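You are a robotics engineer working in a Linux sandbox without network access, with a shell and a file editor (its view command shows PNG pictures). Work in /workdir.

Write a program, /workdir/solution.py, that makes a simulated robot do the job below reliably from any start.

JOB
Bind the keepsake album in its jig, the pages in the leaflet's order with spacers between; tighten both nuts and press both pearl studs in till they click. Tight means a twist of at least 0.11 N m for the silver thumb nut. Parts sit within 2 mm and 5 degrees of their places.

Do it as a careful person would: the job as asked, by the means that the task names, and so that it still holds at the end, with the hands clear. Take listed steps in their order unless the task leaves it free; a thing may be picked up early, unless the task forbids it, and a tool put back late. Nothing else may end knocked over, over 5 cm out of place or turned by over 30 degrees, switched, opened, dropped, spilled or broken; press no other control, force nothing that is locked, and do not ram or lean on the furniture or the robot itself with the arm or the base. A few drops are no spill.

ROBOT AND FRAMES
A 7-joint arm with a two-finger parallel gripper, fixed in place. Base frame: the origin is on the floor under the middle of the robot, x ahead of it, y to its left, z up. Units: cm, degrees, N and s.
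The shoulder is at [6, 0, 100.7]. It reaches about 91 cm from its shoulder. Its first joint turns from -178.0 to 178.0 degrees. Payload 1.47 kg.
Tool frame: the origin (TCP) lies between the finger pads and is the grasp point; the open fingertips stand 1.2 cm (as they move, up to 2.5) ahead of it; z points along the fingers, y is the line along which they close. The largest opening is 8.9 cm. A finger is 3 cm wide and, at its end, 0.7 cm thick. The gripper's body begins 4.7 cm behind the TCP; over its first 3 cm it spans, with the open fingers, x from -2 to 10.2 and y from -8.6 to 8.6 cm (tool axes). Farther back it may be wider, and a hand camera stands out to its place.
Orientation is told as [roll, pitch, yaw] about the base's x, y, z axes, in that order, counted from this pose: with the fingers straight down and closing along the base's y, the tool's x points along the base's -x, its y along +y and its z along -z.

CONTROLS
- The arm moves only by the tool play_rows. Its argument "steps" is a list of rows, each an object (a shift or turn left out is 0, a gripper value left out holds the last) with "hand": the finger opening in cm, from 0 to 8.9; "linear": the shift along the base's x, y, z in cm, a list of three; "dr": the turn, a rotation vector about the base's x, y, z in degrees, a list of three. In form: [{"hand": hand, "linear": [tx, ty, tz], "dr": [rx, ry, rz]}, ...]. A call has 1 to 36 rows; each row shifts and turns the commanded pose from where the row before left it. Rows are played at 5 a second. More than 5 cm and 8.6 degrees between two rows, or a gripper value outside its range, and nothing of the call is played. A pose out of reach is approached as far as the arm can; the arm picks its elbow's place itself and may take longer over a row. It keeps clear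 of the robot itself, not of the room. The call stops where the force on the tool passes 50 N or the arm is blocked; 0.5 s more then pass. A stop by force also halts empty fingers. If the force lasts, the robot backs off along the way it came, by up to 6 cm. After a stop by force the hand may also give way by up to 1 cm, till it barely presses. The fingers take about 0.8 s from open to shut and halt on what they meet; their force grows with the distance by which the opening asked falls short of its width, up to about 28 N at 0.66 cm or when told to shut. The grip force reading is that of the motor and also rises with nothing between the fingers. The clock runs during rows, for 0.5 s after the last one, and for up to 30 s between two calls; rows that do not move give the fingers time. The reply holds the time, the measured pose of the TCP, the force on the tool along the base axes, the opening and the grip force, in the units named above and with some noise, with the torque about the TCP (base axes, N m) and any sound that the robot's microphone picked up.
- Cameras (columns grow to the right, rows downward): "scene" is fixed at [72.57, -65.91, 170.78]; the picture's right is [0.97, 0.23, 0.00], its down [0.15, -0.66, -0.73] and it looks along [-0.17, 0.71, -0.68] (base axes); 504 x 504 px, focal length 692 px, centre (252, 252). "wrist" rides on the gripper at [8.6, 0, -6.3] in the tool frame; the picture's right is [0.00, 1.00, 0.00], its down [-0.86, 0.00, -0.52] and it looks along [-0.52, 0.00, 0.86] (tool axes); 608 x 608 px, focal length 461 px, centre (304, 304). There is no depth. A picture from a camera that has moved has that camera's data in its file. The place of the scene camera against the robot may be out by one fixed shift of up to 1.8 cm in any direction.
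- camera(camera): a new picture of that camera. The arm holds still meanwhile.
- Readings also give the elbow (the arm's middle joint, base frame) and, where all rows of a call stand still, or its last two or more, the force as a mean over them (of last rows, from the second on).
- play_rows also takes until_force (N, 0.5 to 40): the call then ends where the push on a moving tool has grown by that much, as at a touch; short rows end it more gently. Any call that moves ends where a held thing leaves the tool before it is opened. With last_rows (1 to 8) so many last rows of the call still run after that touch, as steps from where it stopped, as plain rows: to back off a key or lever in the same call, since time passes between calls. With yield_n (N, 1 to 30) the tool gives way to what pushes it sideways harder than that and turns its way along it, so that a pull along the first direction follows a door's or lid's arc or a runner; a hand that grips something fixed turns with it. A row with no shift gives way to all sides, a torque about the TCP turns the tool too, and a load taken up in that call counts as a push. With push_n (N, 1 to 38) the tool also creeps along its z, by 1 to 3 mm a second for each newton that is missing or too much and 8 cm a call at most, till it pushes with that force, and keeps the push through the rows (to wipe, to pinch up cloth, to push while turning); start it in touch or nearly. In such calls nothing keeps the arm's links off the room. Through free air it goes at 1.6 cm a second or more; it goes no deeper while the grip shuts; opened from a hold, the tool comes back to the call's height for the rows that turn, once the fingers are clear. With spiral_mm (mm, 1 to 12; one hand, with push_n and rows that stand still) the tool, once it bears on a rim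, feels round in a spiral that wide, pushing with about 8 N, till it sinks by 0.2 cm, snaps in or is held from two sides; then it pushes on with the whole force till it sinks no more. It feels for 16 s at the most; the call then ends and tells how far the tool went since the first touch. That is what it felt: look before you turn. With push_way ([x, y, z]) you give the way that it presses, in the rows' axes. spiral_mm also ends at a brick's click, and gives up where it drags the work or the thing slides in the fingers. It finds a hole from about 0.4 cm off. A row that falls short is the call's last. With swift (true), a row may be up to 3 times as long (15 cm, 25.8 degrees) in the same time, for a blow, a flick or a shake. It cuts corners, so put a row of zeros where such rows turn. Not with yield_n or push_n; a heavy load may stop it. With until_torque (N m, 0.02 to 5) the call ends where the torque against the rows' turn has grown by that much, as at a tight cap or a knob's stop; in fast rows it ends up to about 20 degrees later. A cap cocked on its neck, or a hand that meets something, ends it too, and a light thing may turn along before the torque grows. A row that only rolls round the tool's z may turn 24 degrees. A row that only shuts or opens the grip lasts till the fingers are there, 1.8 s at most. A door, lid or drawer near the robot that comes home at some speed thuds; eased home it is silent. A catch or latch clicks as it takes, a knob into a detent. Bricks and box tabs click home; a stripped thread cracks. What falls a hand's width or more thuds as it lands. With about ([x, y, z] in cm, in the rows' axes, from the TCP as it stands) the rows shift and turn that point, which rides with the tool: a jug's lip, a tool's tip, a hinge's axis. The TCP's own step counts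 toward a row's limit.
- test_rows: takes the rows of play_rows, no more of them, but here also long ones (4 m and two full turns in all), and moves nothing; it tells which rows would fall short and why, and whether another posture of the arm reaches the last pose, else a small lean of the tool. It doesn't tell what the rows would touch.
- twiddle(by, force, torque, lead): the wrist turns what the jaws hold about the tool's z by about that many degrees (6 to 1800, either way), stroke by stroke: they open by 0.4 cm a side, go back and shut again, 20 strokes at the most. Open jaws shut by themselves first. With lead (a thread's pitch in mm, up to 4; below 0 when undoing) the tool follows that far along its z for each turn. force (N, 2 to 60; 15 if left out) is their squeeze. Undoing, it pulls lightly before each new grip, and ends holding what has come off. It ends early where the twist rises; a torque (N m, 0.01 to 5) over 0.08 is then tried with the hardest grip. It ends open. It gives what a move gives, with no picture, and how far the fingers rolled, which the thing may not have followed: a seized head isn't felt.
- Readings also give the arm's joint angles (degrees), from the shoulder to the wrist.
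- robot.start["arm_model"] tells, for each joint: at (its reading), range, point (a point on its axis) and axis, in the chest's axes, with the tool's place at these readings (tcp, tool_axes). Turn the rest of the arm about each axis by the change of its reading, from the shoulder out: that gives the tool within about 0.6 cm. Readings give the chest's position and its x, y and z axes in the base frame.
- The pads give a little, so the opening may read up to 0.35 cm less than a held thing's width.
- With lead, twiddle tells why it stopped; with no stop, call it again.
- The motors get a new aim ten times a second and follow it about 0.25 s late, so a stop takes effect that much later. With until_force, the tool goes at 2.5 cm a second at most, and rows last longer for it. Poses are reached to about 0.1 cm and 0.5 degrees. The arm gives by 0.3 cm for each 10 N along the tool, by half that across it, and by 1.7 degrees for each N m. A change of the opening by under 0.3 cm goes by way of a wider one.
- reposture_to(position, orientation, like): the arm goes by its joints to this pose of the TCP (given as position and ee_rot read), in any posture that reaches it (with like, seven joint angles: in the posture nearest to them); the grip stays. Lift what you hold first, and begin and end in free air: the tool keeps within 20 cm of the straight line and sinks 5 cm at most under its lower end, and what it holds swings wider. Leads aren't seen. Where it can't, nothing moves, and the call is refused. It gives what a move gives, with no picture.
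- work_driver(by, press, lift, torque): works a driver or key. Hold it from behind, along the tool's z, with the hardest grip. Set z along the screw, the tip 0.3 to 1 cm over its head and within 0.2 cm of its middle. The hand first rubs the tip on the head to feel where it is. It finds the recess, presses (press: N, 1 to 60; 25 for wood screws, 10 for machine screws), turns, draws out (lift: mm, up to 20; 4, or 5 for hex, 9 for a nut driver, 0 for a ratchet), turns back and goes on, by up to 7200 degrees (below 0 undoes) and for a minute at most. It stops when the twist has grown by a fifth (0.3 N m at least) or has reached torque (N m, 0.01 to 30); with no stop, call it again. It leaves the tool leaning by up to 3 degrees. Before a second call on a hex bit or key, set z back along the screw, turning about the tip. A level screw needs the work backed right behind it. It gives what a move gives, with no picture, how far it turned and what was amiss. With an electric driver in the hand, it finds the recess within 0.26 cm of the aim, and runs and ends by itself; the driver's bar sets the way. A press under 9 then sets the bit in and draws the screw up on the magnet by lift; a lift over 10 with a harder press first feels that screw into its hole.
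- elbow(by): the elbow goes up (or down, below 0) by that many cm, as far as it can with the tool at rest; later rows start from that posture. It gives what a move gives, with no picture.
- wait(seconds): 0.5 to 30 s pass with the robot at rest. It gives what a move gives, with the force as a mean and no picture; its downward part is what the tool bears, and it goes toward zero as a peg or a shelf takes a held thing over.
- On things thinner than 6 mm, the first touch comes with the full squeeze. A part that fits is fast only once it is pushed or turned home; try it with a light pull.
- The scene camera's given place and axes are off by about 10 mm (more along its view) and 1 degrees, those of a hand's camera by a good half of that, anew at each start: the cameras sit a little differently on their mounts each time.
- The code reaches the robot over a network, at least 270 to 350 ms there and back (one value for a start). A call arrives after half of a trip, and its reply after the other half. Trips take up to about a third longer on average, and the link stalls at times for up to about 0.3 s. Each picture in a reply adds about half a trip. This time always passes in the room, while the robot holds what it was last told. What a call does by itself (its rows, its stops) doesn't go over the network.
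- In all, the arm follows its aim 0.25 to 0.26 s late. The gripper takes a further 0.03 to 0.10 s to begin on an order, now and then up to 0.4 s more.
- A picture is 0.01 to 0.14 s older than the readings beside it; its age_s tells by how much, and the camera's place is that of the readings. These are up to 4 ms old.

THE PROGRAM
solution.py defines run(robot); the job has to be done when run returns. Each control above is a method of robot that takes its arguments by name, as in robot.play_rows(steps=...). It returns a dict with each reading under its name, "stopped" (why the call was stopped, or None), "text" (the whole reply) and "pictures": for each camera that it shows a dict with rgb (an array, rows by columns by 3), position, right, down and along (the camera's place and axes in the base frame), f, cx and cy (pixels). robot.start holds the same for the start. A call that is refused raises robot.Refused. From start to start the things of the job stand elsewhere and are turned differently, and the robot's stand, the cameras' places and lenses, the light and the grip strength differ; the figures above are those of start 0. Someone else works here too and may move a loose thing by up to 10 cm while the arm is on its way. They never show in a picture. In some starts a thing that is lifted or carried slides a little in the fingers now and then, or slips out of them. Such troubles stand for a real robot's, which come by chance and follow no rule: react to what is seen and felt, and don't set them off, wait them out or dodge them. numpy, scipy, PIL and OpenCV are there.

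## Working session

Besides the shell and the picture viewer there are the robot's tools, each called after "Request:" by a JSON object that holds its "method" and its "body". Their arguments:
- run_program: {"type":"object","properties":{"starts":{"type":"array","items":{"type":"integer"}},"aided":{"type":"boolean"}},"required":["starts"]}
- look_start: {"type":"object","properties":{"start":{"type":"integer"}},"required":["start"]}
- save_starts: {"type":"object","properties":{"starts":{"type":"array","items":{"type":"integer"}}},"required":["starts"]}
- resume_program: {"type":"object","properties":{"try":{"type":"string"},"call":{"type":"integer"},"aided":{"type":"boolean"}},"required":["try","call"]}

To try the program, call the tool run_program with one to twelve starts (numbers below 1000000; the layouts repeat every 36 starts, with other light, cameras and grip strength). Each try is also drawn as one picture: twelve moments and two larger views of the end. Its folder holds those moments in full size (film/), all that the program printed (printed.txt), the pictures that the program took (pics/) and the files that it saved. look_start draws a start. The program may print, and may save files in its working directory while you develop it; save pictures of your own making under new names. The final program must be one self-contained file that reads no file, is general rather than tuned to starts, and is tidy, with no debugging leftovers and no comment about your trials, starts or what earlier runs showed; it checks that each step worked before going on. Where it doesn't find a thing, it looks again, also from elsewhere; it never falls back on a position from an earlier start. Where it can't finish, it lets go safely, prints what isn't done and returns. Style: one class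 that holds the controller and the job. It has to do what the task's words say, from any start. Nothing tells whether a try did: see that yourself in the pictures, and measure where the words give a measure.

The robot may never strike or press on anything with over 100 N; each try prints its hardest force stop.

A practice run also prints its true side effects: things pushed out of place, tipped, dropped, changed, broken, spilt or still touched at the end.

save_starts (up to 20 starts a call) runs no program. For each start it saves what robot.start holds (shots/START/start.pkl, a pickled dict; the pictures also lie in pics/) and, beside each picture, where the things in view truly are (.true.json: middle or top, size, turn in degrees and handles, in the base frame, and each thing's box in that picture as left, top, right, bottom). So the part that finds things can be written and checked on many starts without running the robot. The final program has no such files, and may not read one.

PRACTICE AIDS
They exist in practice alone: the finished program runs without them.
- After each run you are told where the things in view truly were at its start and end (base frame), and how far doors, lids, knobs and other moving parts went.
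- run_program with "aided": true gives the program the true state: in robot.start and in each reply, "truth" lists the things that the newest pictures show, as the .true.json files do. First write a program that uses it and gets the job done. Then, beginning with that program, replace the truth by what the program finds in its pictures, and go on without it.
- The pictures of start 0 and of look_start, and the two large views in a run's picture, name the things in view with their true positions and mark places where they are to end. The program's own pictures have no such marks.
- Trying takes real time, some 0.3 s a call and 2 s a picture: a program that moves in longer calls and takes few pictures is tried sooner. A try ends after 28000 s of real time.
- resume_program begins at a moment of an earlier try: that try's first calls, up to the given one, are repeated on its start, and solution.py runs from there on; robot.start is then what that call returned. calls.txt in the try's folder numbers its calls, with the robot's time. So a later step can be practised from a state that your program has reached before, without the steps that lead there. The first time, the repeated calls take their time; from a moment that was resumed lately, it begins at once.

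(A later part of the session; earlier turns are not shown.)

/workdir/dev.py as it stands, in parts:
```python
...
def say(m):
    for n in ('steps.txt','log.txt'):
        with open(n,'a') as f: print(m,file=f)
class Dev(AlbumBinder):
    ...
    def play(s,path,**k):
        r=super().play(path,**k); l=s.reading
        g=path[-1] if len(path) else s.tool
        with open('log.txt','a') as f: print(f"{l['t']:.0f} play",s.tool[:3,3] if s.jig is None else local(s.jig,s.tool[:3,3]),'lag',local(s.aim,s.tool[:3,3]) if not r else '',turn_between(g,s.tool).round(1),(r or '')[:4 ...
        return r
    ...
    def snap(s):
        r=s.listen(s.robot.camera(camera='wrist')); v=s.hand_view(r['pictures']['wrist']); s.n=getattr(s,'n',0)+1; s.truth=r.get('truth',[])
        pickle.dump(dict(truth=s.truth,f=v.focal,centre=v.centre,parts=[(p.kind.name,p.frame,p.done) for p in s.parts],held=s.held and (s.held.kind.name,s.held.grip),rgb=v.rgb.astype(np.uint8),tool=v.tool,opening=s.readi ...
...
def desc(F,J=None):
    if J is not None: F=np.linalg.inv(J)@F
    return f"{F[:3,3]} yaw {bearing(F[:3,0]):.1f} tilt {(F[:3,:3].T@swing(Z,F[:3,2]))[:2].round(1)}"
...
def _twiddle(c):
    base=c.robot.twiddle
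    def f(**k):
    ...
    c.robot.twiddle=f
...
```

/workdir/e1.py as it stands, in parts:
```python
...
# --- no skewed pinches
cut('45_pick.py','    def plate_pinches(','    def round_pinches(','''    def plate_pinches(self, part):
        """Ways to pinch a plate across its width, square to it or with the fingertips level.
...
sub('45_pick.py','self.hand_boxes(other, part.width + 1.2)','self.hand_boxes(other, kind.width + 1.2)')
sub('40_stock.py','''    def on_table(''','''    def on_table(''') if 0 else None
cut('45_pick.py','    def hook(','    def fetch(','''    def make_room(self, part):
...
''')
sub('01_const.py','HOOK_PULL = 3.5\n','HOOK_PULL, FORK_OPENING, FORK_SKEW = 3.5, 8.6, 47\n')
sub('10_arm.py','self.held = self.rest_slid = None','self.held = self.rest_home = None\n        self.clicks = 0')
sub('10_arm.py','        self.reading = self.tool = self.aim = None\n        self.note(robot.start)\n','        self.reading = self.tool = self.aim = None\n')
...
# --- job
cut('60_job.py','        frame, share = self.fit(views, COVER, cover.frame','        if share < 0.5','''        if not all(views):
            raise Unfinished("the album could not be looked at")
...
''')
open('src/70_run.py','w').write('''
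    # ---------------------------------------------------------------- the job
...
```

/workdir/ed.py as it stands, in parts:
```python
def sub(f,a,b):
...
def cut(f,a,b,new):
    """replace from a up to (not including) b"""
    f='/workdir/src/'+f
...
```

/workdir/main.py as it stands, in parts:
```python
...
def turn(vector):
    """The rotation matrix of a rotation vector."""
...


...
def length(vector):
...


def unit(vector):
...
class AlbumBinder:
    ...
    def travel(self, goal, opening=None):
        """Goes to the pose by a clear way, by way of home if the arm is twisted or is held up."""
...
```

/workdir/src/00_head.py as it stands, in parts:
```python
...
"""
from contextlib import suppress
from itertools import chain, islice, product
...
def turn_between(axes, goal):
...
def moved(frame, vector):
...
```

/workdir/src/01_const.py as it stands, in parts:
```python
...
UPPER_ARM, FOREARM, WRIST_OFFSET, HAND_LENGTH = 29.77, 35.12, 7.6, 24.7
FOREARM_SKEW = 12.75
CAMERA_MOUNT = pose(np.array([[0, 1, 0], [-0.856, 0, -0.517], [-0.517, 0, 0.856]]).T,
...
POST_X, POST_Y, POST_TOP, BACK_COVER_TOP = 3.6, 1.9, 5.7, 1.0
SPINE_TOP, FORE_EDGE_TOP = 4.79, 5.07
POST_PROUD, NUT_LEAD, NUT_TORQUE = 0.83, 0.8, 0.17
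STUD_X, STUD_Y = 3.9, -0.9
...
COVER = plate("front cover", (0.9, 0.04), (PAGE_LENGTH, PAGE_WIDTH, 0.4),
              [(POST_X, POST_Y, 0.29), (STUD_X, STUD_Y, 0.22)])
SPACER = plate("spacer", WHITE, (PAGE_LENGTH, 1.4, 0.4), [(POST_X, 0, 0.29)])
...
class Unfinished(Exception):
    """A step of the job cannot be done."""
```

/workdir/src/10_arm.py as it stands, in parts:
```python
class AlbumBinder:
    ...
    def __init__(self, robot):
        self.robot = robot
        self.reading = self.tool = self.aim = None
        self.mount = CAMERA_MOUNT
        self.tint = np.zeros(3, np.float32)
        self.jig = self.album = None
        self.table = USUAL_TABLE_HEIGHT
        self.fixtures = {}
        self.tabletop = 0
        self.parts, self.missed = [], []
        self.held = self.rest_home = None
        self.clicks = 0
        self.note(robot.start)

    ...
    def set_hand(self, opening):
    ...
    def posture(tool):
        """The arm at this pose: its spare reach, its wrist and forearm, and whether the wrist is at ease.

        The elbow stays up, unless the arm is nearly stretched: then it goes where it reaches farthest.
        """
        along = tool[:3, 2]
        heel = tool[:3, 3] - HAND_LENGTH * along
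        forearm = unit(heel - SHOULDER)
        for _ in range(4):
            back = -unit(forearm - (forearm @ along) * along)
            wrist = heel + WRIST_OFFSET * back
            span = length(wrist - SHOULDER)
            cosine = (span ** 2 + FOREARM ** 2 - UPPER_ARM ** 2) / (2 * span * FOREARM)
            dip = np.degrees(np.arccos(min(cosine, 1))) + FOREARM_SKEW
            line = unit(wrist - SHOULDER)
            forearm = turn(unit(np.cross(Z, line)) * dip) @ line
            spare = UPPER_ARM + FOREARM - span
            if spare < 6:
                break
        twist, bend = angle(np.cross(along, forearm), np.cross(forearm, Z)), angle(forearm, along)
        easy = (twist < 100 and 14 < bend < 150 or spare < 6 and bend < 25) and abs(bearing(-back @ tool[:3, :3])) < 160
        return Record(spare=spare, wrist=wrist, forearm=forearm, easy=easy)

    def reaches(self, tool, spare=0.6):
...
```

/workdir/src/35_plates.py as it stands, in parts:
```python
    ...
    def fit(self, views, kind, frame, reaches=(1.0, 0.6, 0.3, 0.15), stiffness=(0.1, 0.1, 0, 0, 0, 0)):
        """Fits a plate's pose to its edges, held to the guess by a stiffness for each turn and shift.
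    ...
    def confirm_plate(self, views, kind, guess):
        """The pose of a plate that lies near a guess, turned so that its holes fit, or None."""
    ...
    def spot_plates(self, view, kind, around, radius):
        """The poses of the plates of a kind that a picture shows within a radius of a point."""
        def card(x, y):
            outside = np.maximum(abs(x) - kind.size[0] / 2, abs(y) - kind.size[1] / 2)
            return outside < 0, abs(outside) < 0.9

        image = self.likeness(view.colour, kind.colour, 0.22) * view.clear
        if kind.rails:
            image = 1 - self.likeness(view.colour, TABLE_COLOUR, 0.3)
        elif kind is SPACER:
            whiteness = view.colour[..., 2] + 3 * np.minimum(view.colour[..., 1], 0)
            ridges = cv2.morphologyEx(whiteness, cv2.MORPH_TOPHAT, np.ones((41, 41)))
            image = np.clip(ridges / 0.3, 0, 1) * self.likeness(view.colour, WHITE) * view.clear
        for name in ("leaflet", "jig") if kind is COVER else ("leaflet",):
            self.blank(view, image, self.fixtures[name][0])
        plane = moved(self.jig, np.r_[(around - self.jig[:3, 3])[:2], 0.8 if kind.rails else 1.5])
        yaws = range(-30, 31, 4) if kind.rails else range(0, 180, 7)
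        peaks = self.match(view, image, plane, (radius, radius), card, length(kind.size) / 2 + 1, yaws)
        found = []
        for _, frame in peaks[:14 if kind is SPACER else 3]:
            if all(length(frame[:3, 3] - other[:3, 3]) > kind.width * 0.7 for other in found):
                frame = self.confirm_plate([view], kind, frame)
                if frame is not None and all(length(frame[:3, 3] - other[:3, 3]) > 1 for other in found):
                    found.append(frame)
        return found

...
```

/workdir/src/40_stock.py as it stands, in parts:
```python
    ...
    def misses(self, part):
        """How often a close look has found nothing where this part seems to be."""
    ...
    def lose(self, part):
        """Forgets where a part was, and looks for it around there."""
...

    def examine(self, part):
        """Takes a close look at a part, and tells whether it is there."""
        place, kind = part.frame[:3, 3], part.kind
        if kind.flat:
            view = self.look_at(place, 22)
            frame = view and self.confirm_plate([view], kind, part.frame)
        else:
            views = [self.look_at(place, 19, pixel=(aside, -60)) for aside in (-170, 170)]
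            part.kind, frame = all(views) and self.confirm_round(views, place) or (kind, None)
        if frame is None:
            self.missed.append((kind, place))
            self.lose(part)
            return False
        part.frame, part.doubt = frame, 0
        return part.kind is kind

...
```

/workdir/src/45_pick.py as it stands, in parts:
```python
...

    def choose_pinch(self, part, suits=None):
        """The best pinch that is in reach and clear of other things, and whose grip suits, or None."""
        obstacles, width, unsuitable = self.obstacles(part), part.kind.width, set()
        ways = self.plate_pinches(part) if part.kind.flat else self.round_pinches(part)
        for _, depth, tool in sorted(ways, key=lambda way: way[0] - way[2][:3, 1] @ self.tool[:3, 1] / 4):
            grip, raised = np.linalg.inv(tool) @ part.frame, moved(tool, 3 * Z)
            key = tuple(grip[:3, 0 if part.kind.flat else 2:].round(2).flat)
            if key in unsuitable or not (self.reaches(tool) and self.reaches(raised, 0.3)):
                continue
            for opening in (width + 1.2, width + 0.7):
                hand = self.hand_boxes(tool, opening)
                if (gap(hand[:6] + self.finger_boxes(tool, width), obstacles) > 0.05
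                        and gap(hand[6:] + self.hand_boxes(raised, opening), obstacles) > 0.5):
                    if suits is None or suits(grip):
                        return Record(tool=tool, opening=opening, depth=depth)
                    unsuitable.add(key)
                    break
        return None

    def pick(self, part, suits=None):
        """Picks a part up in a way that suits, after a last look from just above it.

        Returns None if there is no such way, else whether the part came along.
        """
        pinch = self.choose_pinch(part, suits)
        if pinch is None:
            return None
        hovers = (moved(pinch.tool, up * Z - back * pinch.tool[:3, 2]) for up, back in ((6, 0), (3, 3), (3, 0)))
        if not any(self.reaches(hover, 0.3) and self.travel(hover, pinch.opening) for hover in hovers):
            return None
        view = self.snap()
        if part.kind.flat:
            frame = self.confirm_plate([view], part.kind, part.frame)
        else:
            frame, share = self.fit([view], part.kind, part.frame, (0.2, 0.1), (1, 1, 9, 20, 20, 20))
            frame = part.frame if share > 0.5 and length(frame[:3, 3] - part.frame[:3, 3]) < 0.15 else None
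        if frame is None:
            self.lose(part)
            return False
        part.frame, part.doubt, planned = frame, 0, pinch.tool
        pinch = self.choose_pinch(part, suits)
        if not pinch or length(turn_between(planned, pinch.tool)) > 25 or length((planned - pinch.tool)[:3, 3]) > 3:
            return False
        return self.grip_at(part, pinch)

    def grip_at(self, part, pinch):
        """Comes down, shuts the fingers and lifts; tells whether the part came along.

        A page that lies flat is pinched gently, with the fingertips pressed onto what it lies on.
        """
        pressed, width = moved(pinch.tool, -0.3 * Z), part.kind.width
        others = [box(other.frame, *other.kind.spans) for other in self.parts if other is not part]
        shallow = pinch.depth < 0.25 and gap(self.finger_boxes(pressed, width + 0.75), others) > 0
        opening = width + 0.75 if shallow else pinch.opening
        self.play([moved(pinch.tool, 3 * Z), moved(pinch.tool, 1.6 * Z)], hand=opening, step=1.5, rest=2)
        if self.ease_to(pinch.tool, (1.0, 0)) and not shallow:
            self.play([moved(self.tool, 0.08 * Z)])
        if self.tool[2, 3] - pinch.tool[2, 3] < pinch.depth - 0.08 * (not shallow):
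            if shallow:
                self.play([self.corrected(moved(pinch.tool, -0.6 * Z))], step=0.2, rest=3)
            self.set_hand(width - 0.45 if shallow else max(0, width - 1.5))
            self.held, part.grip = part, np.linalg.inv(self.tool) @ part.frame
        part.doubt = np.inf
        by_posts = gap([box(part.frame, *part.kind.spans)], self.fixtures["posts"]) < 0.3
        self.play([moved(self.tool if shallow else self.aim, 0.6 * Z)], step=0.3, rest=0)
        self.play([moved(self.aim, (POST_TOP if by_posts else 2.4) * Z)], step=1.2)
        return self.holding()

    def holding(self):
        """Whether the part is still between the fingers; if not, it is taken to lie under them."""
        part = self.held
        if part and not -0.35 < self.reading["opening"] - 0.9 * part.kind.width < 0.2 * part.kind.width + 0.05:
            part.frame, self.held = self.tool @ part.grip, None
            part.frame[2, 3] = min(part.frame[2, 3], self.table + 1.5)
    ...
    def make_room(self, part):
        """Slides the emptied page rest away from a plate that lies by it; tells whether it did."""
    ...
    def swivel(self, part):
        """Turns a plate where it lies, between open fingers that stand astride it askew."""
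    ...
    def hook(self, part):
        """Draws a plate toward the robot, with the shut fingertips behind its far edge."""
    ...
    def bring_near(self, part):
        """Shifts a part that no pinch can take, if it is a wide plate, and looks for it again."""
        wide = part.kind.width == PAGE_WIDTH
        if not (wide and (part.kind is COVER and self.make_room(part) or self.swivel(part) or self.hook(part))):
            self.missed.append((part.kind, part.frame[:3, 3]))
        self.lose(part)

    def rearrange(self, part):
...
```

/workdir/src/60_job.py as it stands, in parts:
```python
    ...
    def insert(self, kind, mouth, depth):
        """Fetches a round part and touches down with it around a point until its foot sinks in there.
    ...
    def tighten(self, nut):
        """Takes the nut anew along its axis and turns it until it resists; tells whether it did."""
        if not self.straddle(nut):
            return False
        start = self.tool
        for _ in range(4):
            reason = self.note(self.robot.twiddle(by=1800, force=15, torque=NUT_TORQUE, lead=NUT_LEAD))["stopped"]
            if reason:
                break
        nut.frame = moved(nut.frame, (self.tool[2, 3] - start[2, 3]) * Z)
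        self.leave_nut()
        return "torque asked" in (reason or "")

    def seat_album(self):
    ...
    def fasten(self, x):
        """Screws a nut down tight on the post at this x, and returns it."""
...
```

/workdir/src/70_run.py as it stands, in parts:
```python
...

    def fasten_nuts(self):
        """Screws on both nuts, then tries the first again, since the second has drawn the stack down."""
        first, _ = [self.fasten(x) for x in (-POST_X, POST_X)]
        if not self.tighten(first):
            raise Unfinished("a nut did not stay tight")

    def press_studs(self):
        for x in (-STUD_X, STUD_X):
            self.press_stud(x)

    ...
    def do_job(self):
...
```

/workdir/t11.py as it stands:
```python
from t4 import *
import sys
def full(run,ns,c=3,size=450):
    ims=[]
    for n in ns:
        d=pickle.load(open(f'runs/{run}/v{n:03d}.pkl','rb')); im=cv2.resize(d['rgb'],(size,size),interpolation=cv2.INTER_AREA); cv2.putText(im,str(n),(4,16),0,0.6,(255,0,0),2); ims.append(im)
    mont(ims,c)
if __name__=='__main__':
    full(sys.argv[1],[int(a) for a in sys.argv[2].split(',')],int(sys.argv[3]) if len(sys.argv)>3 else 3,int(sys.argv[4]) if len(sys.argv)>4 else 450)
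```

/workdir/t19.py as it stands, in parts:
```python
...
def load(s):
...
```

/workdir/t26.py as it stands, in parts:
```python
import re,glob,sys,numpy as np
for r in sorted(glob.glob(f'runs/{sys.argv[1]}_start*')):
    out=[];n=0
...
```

```bash
cd /workdir; grep -v -E "twiddle|ease_to|measure_grip: True" runs/039_start161/steps.txt | sed 's/  */ /g' | cut -c1-130 | awk '/on_posts: front/{f=1} f' | head -40; for s in 156 166 168; do echo $s; grep -E "False|None|lose|put_down|FAILED|go_home|lifts|swivel|hook|slide" runs/039_start$s/steps.txt | sed 's/  */ /g' | cut -c1-110|head -24; done
```

```text
679 v56 on_posts: front cover False [1. 1. 1. 0.83 0. ]
686 v58 lose: front cover was [25.31 8.2 1.5 ] now [[32.3, 10.5, 0.9]]
686 v58 examine: False front cover [25.31 8.2 1.5 ] yaw -99.1 tilt [ 5.6 -13.4]
705 v59 grip_at: True front cover [32.11 10.44 0.93] yaw -121.8 tilt [ 2.9 -4.9] lean 25 yaw -167 d0.55 o5.22 [-0.69 -0.09 1.88] p
726 v60 put_down: [ -3.56 -15.87 7.76] lean 29 yaw -45
731 v61 examine: True front cover [ -3.9 -15.83 0.43] yaw -0.4 tilt [-0.2 -0.4]
749 v62 grip_at: True front cover [ -3.91 -15.85 0.41] yaw -0.1 tilt [0.3 0.1] lean 0 yaw -45 d0.28 o5.21 [-0.05 0. 1.92] pitch 0.
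783 v65 on_posts: front cover [-0.05 0.06 0.14] yaw -0.2 tilt [-0.9 -0.4] [0.92 1. 0.92 1. 0.82]
789 v67 view_album: [0.01 0.18 4.94] yaw -0.4 tilt [-0.2 -0.5]
796 v69 examine: True thumb nut [ 4.55 -12.82 0.65] yaw 45.0 tilt [-0. -0.]
818 v70 grip_at: True thumb nut [ 4.55 -12.82 0.65] yaw 45.0 tilt [-0. -0.] lean 0 yaw -135 d0.60 o1.8 [-0.08 -0.07 2.21] pitch 0.
860 v77 insert: True thumb nut mouth [-3.56 2.09 5.73] foot [-3.6 1.95 5.31]
1016 v77 tighten: False [-3.6 1.94 11.94] joints allow a turn about the tool's z of: [20.0, -360.0]
1021 v77 follow: FAILED path 24 None [ 85. 85. -102. 116. 88. 97. 176.]
1032 v77 go_home: [ 38. -14. -4. 117. -1. 78. -101.]
1040 v79 view_album: [-0.03 0.11 4.95] yaw -0.3 tilt [-2.7 -0.5]
1040 v79 nut_on_post: [ 0.08 -0.04 0.7 ] yaw -0.0 tilt [0. 0.]
1066 v79 tighten: True [-3.49 2.06 12. ] joints allow a turn about the tool's z of: [220.0, -170.0]
1073 v81 view_album: [-0.01 0.1 4.91] yaw 0.2 tilt [-2.5 -0.5]
1080 v83 examine: True thumb nut [-4.12 5.72 0.65] yaw 45.0 tilt [ 0. -0.]
1105 v85 lose: thumb nut was [-4.12 5.72 0.65] now [[-4.0, 5.7, 0.9]]
1105 v85 pick: False thumb nut [-4.12 5.72 0.65] yaw 45.0 tilt [ 0. -0.]
1113 v87 examine: True thumb nut [-4.1 5.72 0.65] yaw 45.0 tilt [ 0. -0.]
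1141 v89 lose: thumb nut was [-4.1 5.72 0.65] now [[-4.1, 5.6, 0.9]]
1141 v89 pick: False thumb nut [-4.1 5.72 0.65] yaw 45.0 tilt [ 0. -0.]
1149 v91 examine: True thumb nut [-4.11 5.69 0.65] yaw 45.0 tilt [-0. -0.]
1174 v93 lose: thumb nut was [-4.11 5.69 0.65] now [[-4.0, 5.7, 0.9]]
1174 v93 pick: False thumb nut [-4.11 5.69 0.65] yaw 45.0 tilt [-0. -0.]
1183 v95 examine: True thumb nut [-4.1 5.69 0.65] yaw 45.0 tilt [ 0. -0.]
1210 v97 lose: thumb nut was [-4.1 5.69 0.65] now [[-4.0, 5.7, 0.9]]
1210 v97 pick: False thumb nut [-4.1 5.69 0.65] yaw 45.0 tilt [ 0. -0.]
1219 v99 examine: True thumb nut [-4.11 5.71 0.65] yaw 45.0 tilt [ 0. -0.]
1246 v101 lose: thumb nut was [-4.11 5.71 0.65] now [[-4.1, 5.7, 0.9]]
1246 v101 pick: False thumb nut [-4.11 5.71 0.65] yaw 45.0 tilt [ 0. -0.]
1253 v103 examine: True thumb nut [-4.1 5.7 0.65] yaw 45.0 tilt [ 0. -0.]
1280 v105 lose: thumb nut was [-4.1 5.7 0.65] now [[-4.1, 5.7, 0.9]]
1280 v105 pick: False thumb nut [-4.1 5.7 0.65] yaw 45.0 tilt [ 0. -0.]
1288 v107 examine: True thumb nut [-4.07 5.72 0.65] yaw 45.0 tilt [-0. -0.]
1314 v109 lose: thumb nut was [-4.07 5.72 0.65] now [[-4.1, 5.7, 0.9]]
1314 v109 pick: False thumb nut [-4.07 5.72 0.65] yaw 45.0 tilt [-0. -0.]
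156
8 v0 go_home: [ 36. -14. -2. 116. -1. 78. -101.]
1188 v71 follow: FAILED path 10 None [ 52. -43. -58. 181. -49. 12. -14.]
1196 v71 go_home: [ 35. -14. -2. 117. -0. 78. -102.]
1204 v71 follow: FAILED path 18 None [ 85. -115. -66. 181. -81. 95. 17.]
1208 v71 follow: FAILED path 11 None [ 86. -115. -66. 181. -82. 96. 19.]
1218 v71 go_home: [ 37. -14. -4. 117. -1. 78. -101.]
1226 v71 follow: FAILED path 21 None [ 122. -115. -55. 181. -82. 120. 74.]
1230 v71 follow: FAILED path 11 None [ 122. -115. -55. 181. -82. 119. 72.]
1240 v71 go_home: [ 37. -14. -4. 117. -1. 78. -101.]
1247 v71 follow: FAILED path 14 None [ 60. -78. -84. 181. -75. 49. -22.]
1251 v71 follow: FAILED path 19 None [ 60. -78. -84. 181. -75. 49. -22.]
1260 v71 go_home: [ 36. -14. -3. 117. -1. 78. -102.]
1278 v72 follow: FAILED path 14 None [145. -89. -66. 181. -89. 102. 120.]
1288 v72 go_home: [ 37. -14. -4. 116. -1. 78. -101.]
1296 v72 follow: FAILED path 18 None [117. -94. -58. 181. -82. 86. 56.]
1383 v79 follow: FAILED path 10 None [ 63. -55. -71. 181. -79. 26. 12.]
1391 v79 go_home: [ 37. -14. -3. 117. -1. 78. -101.]
1399 v79 follow: FAILED path 18 None [ 95. -110. -65. 181. -84. 93. 28.]
1403 v79 follow: FAILED path 11 None [ 98. -112. -66. 181. -85. 97. 33.]
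1412 v79 go_home: [ 37. -14. -3. 117. -1. 78. -101.]
1420 v79 follow: FAILED path 21 None [ 140. -102. -61. 181. -86. 117. 108.]
1425 v79 follow: FAILED path 13 None [ 139. -101. -61. 181. -86. 116. 107.]
1435 v79 go_home: [ 36. -14. -3. 116. -1. 78. -101.]
1443 v79 follow: FAILED path 14 None [ 70. -72. -77. 180. -75. 43. -9.]
166
4 v0 go_home: [ 37. -14. -4. 117. -1. 78. -101.]
615 v48 follow: FAILED path 30 stopped in row 8: the held thing left the tool; the commanded pose is now the m
625 v50 on_posts: front cover False [1. 1. 1. 0.83 0. ]
634 v52 lose: front cover was [30.56 1.18 1.5 ] now [[32.9, 0.9, 1.7]]
634 v52 examine: False front cover [30.56 1.18 1.5 ] yaw -151.4 tilt [ 0.7 -19.9]
976 v68 follow: FAILED path 14 stopped in row 14: the held thing left the tool; the commanded pose is now the 
978 v68 insert: False thumb nut mouth [3.61 2.06 5.68] foot None
1012 v73 lose: thumb nut was [ 1.85 -1.34 1.5 ] now [[-11.3, -4.9, 0.9]]
1012 v73 examine: False thumb nut [ 1.85 -1.34 1.5 ] yaw 45.0 tilt [-0.1 0.1]
1047 v76 grip_at: False thumb nut [-10.76 -4.77 1.45] yaw 45.1 tilt [-0. 0.] lean 0 yaw -165 d0.60 o2.97 
1047 v76 pick: False thumb nut [-10.76 -4.77 1.45] yaw 45.1 tilt [-0. 0.]
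1080 v79 grip_at: False thumb nut [-10.75 -4.77 1.45] yaw 45.1 tilt [-0. 0.] lean 0 yaw -165 d0.60 o2.97 
1080 v79 pick: False thumb nut [-10.75 -4.77 1.45] yaw 45.1 tilt [-0. 0.]
1112 v82 grip_at: False thumb nut [-10.76 -4.8 1.45] yaw 45.1 tilt [-0. 0.] lean 0 yaw -165 d0.60 o2.94 
1112 v82 pick: False thumb nut [-10.76 -4.8 1.45] yaw 45.1 tilt [-0. 0.]
1144 v85 grip_at: False thumb nut [-10.77 -4.76 1.45] yaw 45.1 tilt [-0. 0.] lean 0 yaw -165 d0.60 o2.94 
1144 v85 pick: False thumb nut [-10.77 -4.76 1.45] yaw 45.1 tilt [-0. 0.]
1179 v88 grip_at: False thumb nut [-10.78 -4.79 1.45] yaw 45.1 tilt [-0. 0.] lean 0 yaw -165 d0.60 o2.96 
1179 v88 pick: False thumb nut [-10.78 -4.79 1.45] yaw 45.1 tilt [-0. 0.]
1213 v91 grip_at: False thumb nut [-10.76 -4.76 1.45] yaw 45.1 tilt [-0. 0.] lean 0 yaw -165 d0.60 o2.97 
1213 v91 pick: False thumb nut [-10.76 -4.76 1.45] yaw 45.1 tilt [-0. 0.]
1247 v94 grip_at: False thumb nut [-10.75 -4.78 1.45] yaw 45.1 tilt [-0. 0.] lean 0 yaw -165 d0.60 o2.96 
1247 v94 pick: False thumb nut [-10.75 -4.78 1.45] yaw 45.1 tilt [-0. 0.]
1280 v97 grip_at: False thumb nut [-10.74 -4.79 1.45] yaw 45.1 tilt [-0. 0.] lean 0 yaw -165 d0.60 o2.98 
168
4 v0 go_home: [ 36. -14. -3. 117. -1. 78. -101.]
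263 v25 measure_grip: False [-0.13 0.17 2.19] pitch 0.4 roll -0.8 (array([0. , 0. , 0. , 0. , 0.22]), np.float
279 v25 put_down: [ 5.83 -11.89 7.53] lean 1 yaw -135
287 v27 lose: yellow page was [ 6.01 -12.04 0.33] now [[21.0, 5.3, -0.4]]
287 v27 examine: False yellow page [ 6.01 -12.04 0.33] yaw -90.1 tilt [ 0.9 -0. ]
287 v27 pick: None yellow page [20.98 5.28 -0.39] yaw 15.6 tilt [ 6.7 10.6]
304 v29 lose: yellow page was [20.98 5.28 -0.39] now [[20.7, 4.2, 1.9]]
304 v29 examine: False yellow page [20.98 5.28 -0.39] yaw 15.6 tilt [ 6.7 10.6]
1013 v69 grip_at: False thumb nut [ -1.36 -10.75 1.5 ] yaw 45.0 tilt [0. 0.] lean 0 yaw -165 d0.60 o2.39 [-0.0
1013 v69 pick: False thumb nut [ -1.36 -10.75 1.5 ] yaw 45.0 tilt [0. 0.]
1040 v72 lose: thumb nut was [ -1.36 -10.75 1.5 ] now [[6.5, -15.0, 0.9]]
1040 v72 examine: False thumb nut [ -1.36 -10.75 1.5 ] yaw 45.0 tilt [0. 0.]
1069 v74 go_home: [ 37. -14. -3. 117. -1. 78. -101.]
1449 v94 pick: None pearl stud [-3.47 7.06 0.75] yaw 45.0 tilt [ 0. -0.]
1521 v99 lose: pearl stud was [3.21 4.56 0.9 ] now [[-3.5, 7.0, 0.8], [-3.5, 7.1, 0.8]]
1521 v99 examine: False pearl stud [3.21 4.56 0.9 ] yaw 45.0 tilt [0. 0.]
1521 v99 pick: None pearl stud [-3.48 7.05 0.75] yaw 45.0 tilt [ 0. -0.]
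1521 v99 pick: None pearl stud [-3.48 7.05 0.75] yaw 45.0 tilt [ 0. -0.]
1554 v100 lose: pearl stud was [-3.48 7.05 0.75] now [[-3.5, 7.1, 0.8]]
1634 v106 go_home: [ 37. -15. -4. 117. -1. 78. -101.]
```

```bash
cd /workdir && grep -E "^(9[0-9][0-9]|10[01][0-9]) twiddle" runs/039_start161/steps.txt | cut -c1-250; echo; awk '$1>=1030 && $1<=1047' runs/039_start166/log.txt | sed 's/  */ /g' | cut -c1-170; grep -E "grip_at" runs/039_start166/steps.txt | tail -5 | sed 's/  */ /g' | cut -c1-150; echo;  awk '$1>=1440' runs/039_start168/steps.txt | sed 's/  */ /g' | cut -c1-150 | head -24; awk '$1>=225 && $1<=330' runs/039_start168/steps.txt | sed 's/  */ /g' | cut -c1-170; python t11.py 039_start161 84,82 2 500; cp v/m.png v/a.png;  python t11.py 039_start166 76,74 2 500; python -c "
import cv2,numpy as np
cv2.imwrite('v/m.png',np.vstack([cv2.imread('v/a.png'),cv2.imread('v/m.png')]))"
```

```text
934 twiddle [-3.55  1.96  8.06] fingers rolled: 1120.0 | strokes: 7
1012 twiddle [-3.54  1.98  7.88] fingers rolled: 1040.0 | strokes: 8 | stopped: it turns too hard, or the strokes slip, at about 0.15 N m

1036 play [-10.8 -4.77 9.59] lag [-0.02 -0.03 -0.02] [ 0.1 -0.2 0.1] F [0.5, 0.0, 0.8] o 2.97 [ 75 19 -30 118 14 45 21]
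1039 play [-10.82 -4.81 5.19] lag [-0.06 -0.03 -0.02] [ 0.1 -0.2 0.1] F [0.3, -0.6, 0.1] o 2.97 [ 72 24 -27 120 17 40 19]
1041 play [-10.7 -4.72 4.54] lag [ 0.01 -0. 0.01] [ 0. -0.1 -0.1] F [-0.4, 0.5, -1.2] o 2.97 [ 72 26 -27 119 18 39 19]
1043 play [-10.77 -4.76 4.09] lag [-0.1 -0. -0.3] stopped in row 4: the force on the tool F [-0.3, -0.1, 0.1] o 2.97 [ 72 26 -26 119 18 39 18]
1043 v76 ease_to: stopped at [-0.01 0.01 0.52] F [-0.3, -0.1, 0.1] stopped in row 4: the force on the tool 
1044 play [-10.79 -4.77 4.18] lag [-0.02 -0.01 -0.01] [0. 0. 0.] F [-0.4, -0.9, 0.6] o 2.97 [ 72 26 -26 119 18 39 19]
1045 play [-10.81 -4.77 4.75] lag [-0.02 -0.03 0.02] [ 0. -0.1 0. ] F [0.8, -0.3, -0.3] o 2.97 [ 72 25 -27 119 17 40 19]
1047 play [-10.75 -4.78 7.18] lag [-0.01 0.03 -0.01] [ 0. -0.1 0. ] F [-0.3, 1.1, -0.1] o 2.97 [ 73 22 -28 119 15 42 21]
1047 v76 grip_at: False thumb nut [-10.76 -4.77 1.45] yaw 45.1 tilt [-0. 0.] lean 0 yaw -165 d0.60 o2.97 
1047 v76 pick: False thumb nut [-10.76 -4.77 1.45] yaw 45.1 tilt [-0. 0.]
1314 v100 grip_at: False thumb nut [-10.76 -4.79 1.45] yaw 45.1 tilt [-0. 0.] lean 0 yaw -165 d0.60 o2.91 
1350 v103 grip_at: False thumb nut [-10.77 -4.79 1.45] yaw 45.1 tilt [-0. 0.] lean 0 yaw -165 d0.60 o2.9 
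1384 v106 grip_at: True thumb nut [-10.75 -4.79 1.45] yaw 45.1 tilt [-0. 0.] lean 0 yaw -165 d0.60 o1.75 [-0.01 0.03 2.59] pitch 0.0 roll -0.1
1674 v114 grip_at: True pearl stud [-3.84 -6.46 0.75] yaw 45.1 tilt [-0. 0.] lean 0 yaw -165 d0.32 o1.49 [-0.03 -0. 2.47] pitch -0.1 roll -0.1
1807 v128 grip_at: True pearl stud [8.54 5.45 0.75] yaw 45.1 tilt [-0. -0.] lean 0 yaw -60 d0.32 o1.46 [-0.08 -0.07 2.42] pitch -0.2 roll 0.3

1449 v94 examine: True pearl stud [-3.47 7.06 0.75] yaw 45.0 tilt [ 0. -0.]
1449 v94 pick: None pearl stud [-3.47 7.06 0.75] yaw 45.0 tilt [ 0. -0.]
1489 v96 examine: True pearl stud [-3.48 7.05 0.75] yaw 45.0 tilt [ 0. -0.]
1521 v99 lose: pearl stud was [3.21 4.56 0.9 ] now [[-3.5, 7.0, 0.8], [-3.5, 7.1, 0.8]]
1521 v99 examine: False pearl stud [3.21 4.56 0.9 ] yaw 45.0 tilt [0. 0.]
1521 v99 pick: None pearl stud [-3.48 7.05 0.75] yaw 45.0 tilt [ 0. -0.]
1521 v99 pick: None pearl stud [-3.48 7.05 0.75] yaw 45.0 tilt [ 0. -0.]
1554 v100 lose: pearl stud was [-3.48 7.05 0.75] now [[-3.5, 7.1, 0.8]]
1582 v101 grip_at: True pearl stud [-3.47 7.06 0.75] yaw 45.0 tilt [ 0. -0.] lean 0 yaw -45 d0.32 o1.47 [ 0.05 -0.05 2.33] pitch -0.2 roll 0.1
1587 v102 measure_grip: True [0.07 0.02 2.24] pitch 1.6 roll 0.0 (array([1., 1., 1., 1.]), np.float64(0.0))
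1598 v102 ease_to: stopped at [-0.01 -0.07 -0.01] F [-1.3, -0.3, 0.7] stopped in row 5: the force on the tool 
1608.1 HEARD snap
1608 v104 ease_to: stopped at [ 0.01 -0.01 -0.34] F [0.8, -0.3, -0.2] stopped in row 6: the force on the tool 
1608 v104 insert: True pearl stud mouth [ 3.88 -0.74 5.03] foot [ 3.9 -0.76 4.69]
1626 v106 view_album: [-0.01 0.18 4.94] yaw -0.4 tilt [-3.1 0. ]
1626 v106 seat_album: done
1634 v106 go_home: [ 37. -15. -4. 117. -1. 78. -101.]
237 v23 on_posts: spacer [-0. 0.05 0.19] yaw 0.1 tilt [0. 0.4] [0.83 1. 1. 1. 0.79]
256 v24 grip_at: True yellow page [20.76 3.89 1.88] yaw -168.3 tilt [0. 0.3] lean 0 yaw -213 d0.20 o4.67 [-0.13 0.17 2.19] pitch 0.4 roll -0.8
263 v25 measure_grip: False [-0.13 0.17 2.19] pitch 0.4 roll -0.8 (array([0. , 0. , 0. , 0. , 0.22]), np.float64(-0.0))
279 v25 put_down: [ 5.83 -11.89 7.53] lean 1 yaw -135
287 v27 lose: yellow page was [ 6.01 -12.04 0.33] now [[21.0, 5.3, -0.4]]
287 v27 examine: False yellow page [ 6.01 -12.04 0.33] yaw -90.1 tilt [ 0.9 -0. ]
287 v27 pick: None yellow page [20.98 5.28 -0.39] yaw 15.6 tilt [ 6.7 10.6]
304 v29 lose: yellow page was [20.98 5.28 -0.39] now [[20.7, 4.2, 1.9]]
304 v29 examine: False yellow page [20.98 5.28 -0.39] yaw 15.6 tilt [ 6.7 10.6]
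329 v30 grip_at: True yellow page [20.68 4.14 1.88] yaw -168.6 tilt [-0.1 0.3] lean 0 yaw -214 d0.20 o5.18 [-0.06 -0.12 2.02] pitch 0.1 roll 0.3
```

View /workdir/v/m.png

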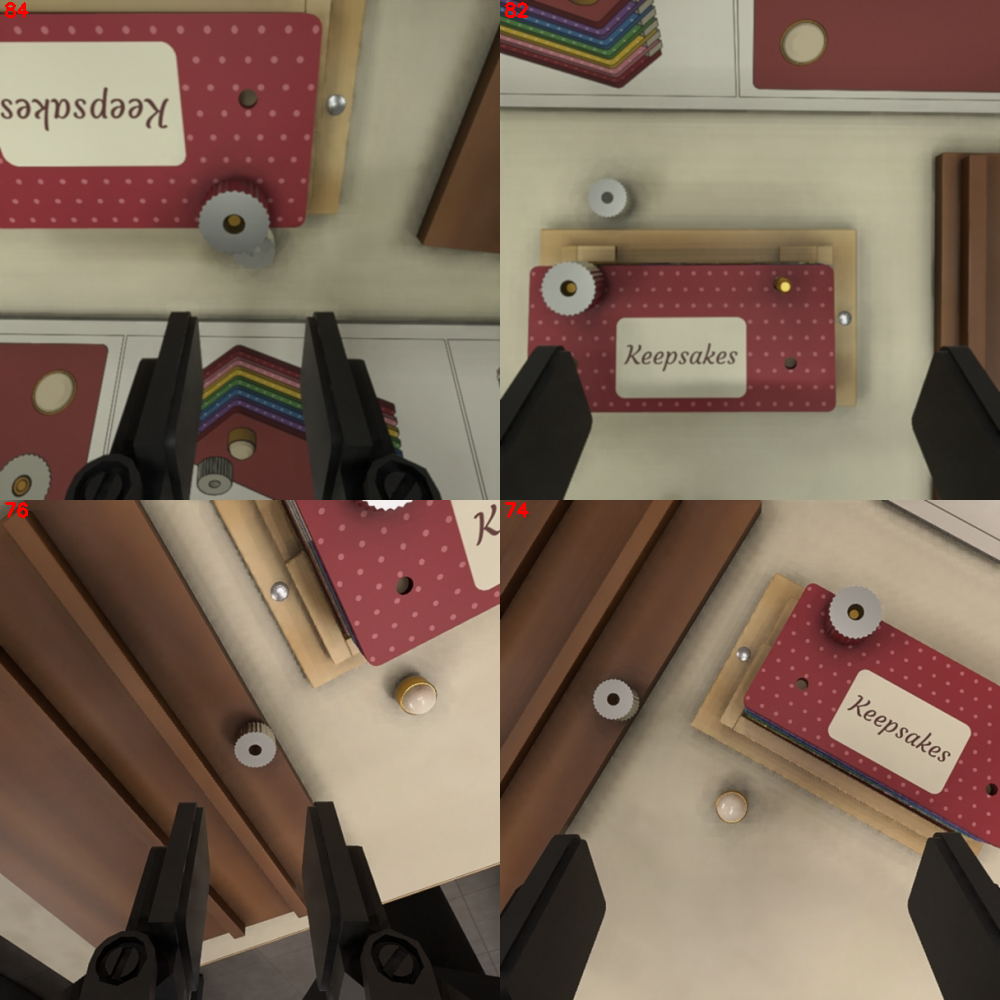

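```bash
cd /workdir && python - <<'EOF'
from dev import *
st=pickle.load(open('shots/0/start.pkl','rb')); m=st['arm_model']
p=np.array(m['point']); ax=unit(np.array(m['axis'][3]))
for j in (120,141,150,160,165,170,175,181):
    w=turn(ax*(j-m['at'][3]))@(p[4]-p[3])+p[3]; print(j,round(length(w-p[0]),1))
EOF
awk '$1>=1180 && $1<=1345' runs/039_start156/log.txt | sed 's/  */ /g;s/lag.*o / /' | cut -c1-120 | grep -v FAILED | head -50; grep -E "^10[56][0-9] twiddle" runs/039_start161/steps.txt | cut -c1-200
```

```text
120 43.1
141 33.7
150 29.3
160 24.2
165 21.7
170 19.1
175 16.5
181 13.4
1181 play [-1.05 -8.12 11.42]  8.88 [ 25 -9 -8 152 54 31 -105]
1181 v71 view_album: [0. 0.16 4.94] yaw -0.0 tilt [-3.4 0.2]
1186 play [ -8.15 -17.35 9.66]  8.88 [ 52 -43 -59 181 -49 12 -14]
1188 play [ -8.13 -17.32 9.67]  8.88 [ 52 -43 -58 181 -49 12 -14]
1191 play [ -8.06 -17.51 21.97]  8.88 [ 56 -74 -39 171 -32 51 -10]
1194 play [ -8.01 -17.47 21.96]  8.88 [ 19 -61 1 171 26 48 -52]
1196 v71 go_home: [ 35. -14. -2. 117. -0. 78. -102.]
1202 play [-12.37 -20.64 13.34]  8.88 [ 85 -116 -67 181 -82 96 17]
1204 play [-12.35 -20.63 13.34]  8.88 [ 85 -115 -66 181 -81 95 17]
1206 play [-12.48 -20.67 13.27]  8.88 [ 86 -116 -66 181 -82 97 19]
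1208 play [-12.49 -20.66 13.27]  8.88 [ 86 -115 -66 181 -82 96 19]
1211 play [-12.49 -20.74 22.06]  8.88 [ 95 -99 -38 169 -56 90 22]
1215 play [-12.53 -20.77 22.11]  8.88 [ 52 -78 -14 174 -17 60 -12]
1218 v71 go_home: [ 37. -14. -4. 117. -1. 78. -101.]
1224 play [-15.93 -23.09 12.56]  8.88 [ 123 -116 -55 181 -83 121 74]
1226 play [-15.93 -23.09 12.56]  8.88 [ 122 -115 -55 181 -82 120 74]
1228 play [-15.89 -22.93 12.57]  8.88 [ 122 -115 -55 181 -82 120 72]
1230 play [-15.89 -22.93 12.57]  8.88 [ 122 -115 -55 181 -82 119 72]
1233 play [-15.86 -23.14 22.04]  8.88 [130 -97 -30 166 -58 114 75]
1236 play [-15.81 -23.15 22.12]  8.88 [ 71 -78 -4 172 -25 72 37]
1240 v71 go_home: [ 37. -14. -4. 117. -1. 78. -101.]
1245 play [-11.14 -20.13 8.93]  8.88 [ 59 -78 -84 181 -75 49 -22]
1247 play [-11.1 -20.11 8.95]  8.88 [ 60 -78 -84 181 -75 49 -22]
1249 play [-11.1 -20.11 8.95]  8.88 [ 60 -78 -84 181 -75 49 -22]
1251 play [-11.1 -20.11 8.95]  8.88 [ 60 -78 -84 181 -75 49 -22]
1254 play [-11.05 -20.14 21.95]  8.88 [ 71 -92 -48 169 -42 71 -15]
1257 play [-11.02 -20.13 21.94]  8.88 [ 14 -66 2 171 31 63 -74]
1260 v71 go_home: [ 36. -14. -3. 117. -1. 78. -102.]
1267 play [-22.72 -27.19 8.11]  8.88 [ 69 -40 35 177 -9 49 117]
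1270 play [-22.72 -27.18 8.11]  8.88 [ 83 -35 16 176 -25 52 128]
1275 play [-25.66 -25.6 8.05]  8.88 [146 -91 -66 181 -90 104 119]
1278 play [-25.64 -25.58 8.06]  8.88 [145 -89 -66 181 -89 102 120]
1280 play [-25.62 -25.56 21.96]  8.88 [155 -85 -31 164 -56 111 116]
1284 play [-25.63 -25.56 21.96]  8.88 [117 -70 -13 168 -40 82 94]
1288 v72 go_home: [ 37. -14. -4. 116. -1. 78. -101.]
1294 play [-23.2 -21.57 12.35]  8.88 [117 -95 -58 181 -82 87 56]
1296 play [-23.11 -21.54 12.34]  8.88 [117 -94 -58 181 -82 86 56]
1300 play [-29.41 -20.69 8.05]  8.88 [161 -55 -69 166 -84 84 138]
1303 play [-29.44 -20.71 8.04]  8.88 [115 -23 -26 168 -64 46 128]
1303 v73 examine: True pearl stud [-20.13 -18.34 0.75] yaw 45.1 tilt [-0. 0.]
1314 play [-20.12 -18.49 9.08]  2.67 [107 -41 -58 163 -45 52 74]
1316 play [-20.11 -18.43 9.13]  2.67 [ 71 -26 -17 166 -12 40 49]
1321 play [-20.11 -18.25 4.77]  2.67 [ 71 -15 -18 167 -11 28 49]
1323 play [-20.28 -18.27 4.2 ]  2.67 [ 72 -14 -18 168 -10 26 47]
1326 play [-20.18 -18.32 3.25]  2.67 [ 72 -11 -19 168 -9 23 47]
1328 play [-20.18 -18.3 3.28]  1.43 [ 72 -11 -19 168 -9 23 47]
1329 play [-20.19 -18.34 3.75]  1.43 [ 72 -13 -18 168 -9 25 47]
1331 play [-20.17 -18.37 6.19]  1.43 [ 70 -19 -17 167 -10 32 48]
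1331 v74 grip_at: True pearl stud [-20.13 -18.34 0.75] yaw 45.1 tilt [-0. 0.] lean 0 yaw -165 d0.32 o1.43 [-0. 0.06 2.53
1334 play [-4.18 -0.63 9.8 ]  1.43 [ 67 11 -36 129 9 42 -19]
1063 twiddle [-3.55  2.06  7.87] fingers rolled: 11.0 | strokes: 2 | stopped: the twist at the wrist rose to the torque asked for
```

```bash
cd /workdir && python - <<'EOF'
from ed import *
sub('10_arm.py','return Record(spare=spare, wrist=wrist, forearm=forearm, easy=easy)','return Record(spare=min(spare, span - FOLDED_SPAN), wrist=wrist, forearm=forearm, easy=easy)')
sub('01_const.py','FOREARM_SKEW = 12.75','FOREARM_SKEW, FOLDED_SPAN = 12.75, 17.0')
sub('10_arm.py','self.parts, self.missed = [], []','self.parts, self.missed, self.failed_pinches = [], [], []')
sub('35_plates.py','range(0, 180, 7)','range(-91, 90, 7)')
sub('45_pick.py','''    def choose_pinch(self, part, suits=None):
        """The best pinch that is in reach and clear of other things, and whose grip suits, or None."""
''','''    def failures(self, tool):
        """How often a pinch like this one has come to nothing."""
        return sum((abs(tool - other) < (0.3, 0.3, 0.3, 1.2)).all() for other in self.failed_pinches)

    def choose_pinch(self, part, suits=None):
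        """The best pinch that is in reach and clear of other things, and whose grip suits, or None."""
        def cost(way):
            return way[0] - way[2][:3, 1] @ self.tool[:3, 1] / 4 + 1.5 * self.failures(way[2])

''')
sub('45_pick.py','sorted(ways, key=lambda way: way[0] - way[2][:3, 1] @ self.tool[:3, 1] / 4)','sorted(ways, key=cost)')
cut('45_pick.py','    def pick(self','    def grip_at(self','''    def last_look(self, part):
        """The pose of a part that still lies under the hand, or None."""
        view = self.snap()
        if part.kind.flat:
            return self.confirm_plate([view], part.kind, part.frame)
        frame, share = self.fit([view], part.kind, part.frame, (0.2, 0.1), (1, 1, 9, 20, 20, 20))
        return part.frame if share > 0.5 and length(frame[:3, 3] - part.frame[:3, 3]) < 0.15 else None

    def pick(self, part, suits=None):
        """Picks a part up in a way that suits, after a last look from just above it.

        A part that has eluded that look before, but was found there again, is hidden and taken unseen.
        Returns None if there is no such way, else whether the part came along.
        """
        plan = self.choose_pinch(part, suits)
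        if plan is None:
            return None
        hovers = (moved(plan.tool, up * Z - back * plan.tool[:3, 2]) for up, back in ((6, 0), (3, 3), (3, 0)))
        if not any(self.reaches(hover, 0.3) and self.travel(hover, plan.opening) for hover in hovers):
            self.failed_pinches.append(plan.tool)
            return None
        frame = self.last_look(part)
        if frame is None and not part.doubt and self.misses(part) > 1:
            frame = part.frame
        if frame is None:
            self.failed_pinches.append(plan.tool)
            self.miss(part)
            return False
        part.frame, part.doubt = frame, 0
        pinch = self.choose_pinch(part, suits)
        if not pinch or length(turn_between(plan.tool, pinch.tool)) > 25 or length((plan.tool - pinch.tool)[:3, 3]) > 3:
            return False
        if not self.grip_at(part, pinch):
            self.failed_pinches.append(pinch.tool)
        return self.held is part

''')
sub('45_pick.py','''        return self.holding()

    def holding(self):
        """Whether the part is still between the fingers; if not, it is taken to lie under them."""
        part = self.held
        if part and not -0.35 < self.reading["opening"] - 0.9 * part.kind.width < 0.2 * part.kind.width + 0.05:
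''','''        return self.holding(0 if shallow else 0.1)

    def holding(self, give=0.1):
        """Whether the part is still between the fingers; if not, it is taken to lie under them."""
        part = self.held
        if part and not (1 - give) * part.kind.width - 0.35 < self.reading["opening"] < 1.1 * part.kind.width + 0.05:
''')
sub('45_pick.py','''        if not (wide and (part.kind is COVER and self.make_room(part) or self.swivel(part) or self.hook(part))):
            self.missed.append((part.kind, part.frame[:3, 3]))
        self.lose(part)
''','''        if wide and (part.kind is COVER and self.make_room(part) or self.swivel(part) or self.hook(part)):
            self.lose(part)
        else:
            self.miss(part)
''')
sub('40_stock.py','''    def examine(self, part):''','''    def miss(self, part):
        """Notes that a part could not be had at its place, and looks for it anew."""
        self.missed.append((part.kind, part.frame[:3, 3]))
        self.lose(part)

    def examine(self, part):''')
sub('40_stock.py','''            self.missed.append((kind, place))
            self.lose(part)
            return False
        part.frame, part.doubt = frame, 0
''','''            self.miss(part)
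            return False
        part.frame, part.doubt = frame, 0
        self.parts = [other for other in self.parts if other is part or other.done or other.kind is not part.kind
                      or length((other.frame - frame)[:3, 3]) > 0.8]
''')
sub('60_job.py','''        return "torque asked" in (reason or "")
''','''        stall = re.search(r"about ([\\d.]+) N m", reason or "")
        return "torque asked" in (reason or "") or bool(stall) and float(stall[1]) > TIGHT_ENOUGH
''')
sub('01_const.py','POST_PROUD, NUT_LEAD, NUT_TORQUE = 0.83, 0.8, 0.17','POST_PROUD, NUT_LEAD, NUT_TORQUE, TIGHT_ENOUGH = 0.83, 0.8, 0.17, 0.135')
sub('00_head.py','from contextlib import','import re\nfrom contextlib import')
cut('70_run.py','    def fasten_nuts(self','    def press_studs','''    def fasten_nuts(self):
        """Screws on both nuts, then tries them again, since each draws the stack down under the other."""
        for nut in [self.fasten(x) for x in (-POST_X, POST_X)]:
            if not any(self.tighten(nut) for _ in range(3)):
                raise Unfinished("a nut did not stay tight")

''')
EOF
./build.sh; python -c "import main"; cat > drop.py <<'EOF'
import sys; sys.path.insert(0,'/workdir')
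from dev import *
import dev
class Dropper(Dev):
    P=0.3
    def follow(s,path,opening=None):
        part=s.held
        if part and path and len(path)>3 and not getattr(part,'fell',0) and s.falls.get(part.kind.name,0)<2 and s.rng.random()<s.P:
            k=s.rng.integers(1,len(path)+1); s.play(path[:k],rest=0)
            s.falls[part.kind.name]=s.falls.get(part.kind.name,0)+(1 if part.kind is SPACER or not part.kind.flat else 2)
            say(f"{s.reading['t']:.0f} DROP {part.kind.name} {k}/{len(path)} {desc(s.tool@part.grip,s.jig)}")
            s.set_hand(part.kind.width+0.8); s.set_hand(max(0,part.kind.width-1.5)); return False
        return super().follow(path,opening)
def run(robot):
    c=Dropper(robot); c.falls={}; c.rng=np.random.default_rng(int(robot.start['pictures']['wrist']['rgb'].sum())%100000); dev._twiddle(c); c.do_job(); print('t',c.reading['t'],c.falls)
EOF
cp drop.py solution.py
```

```text
(no output)
```

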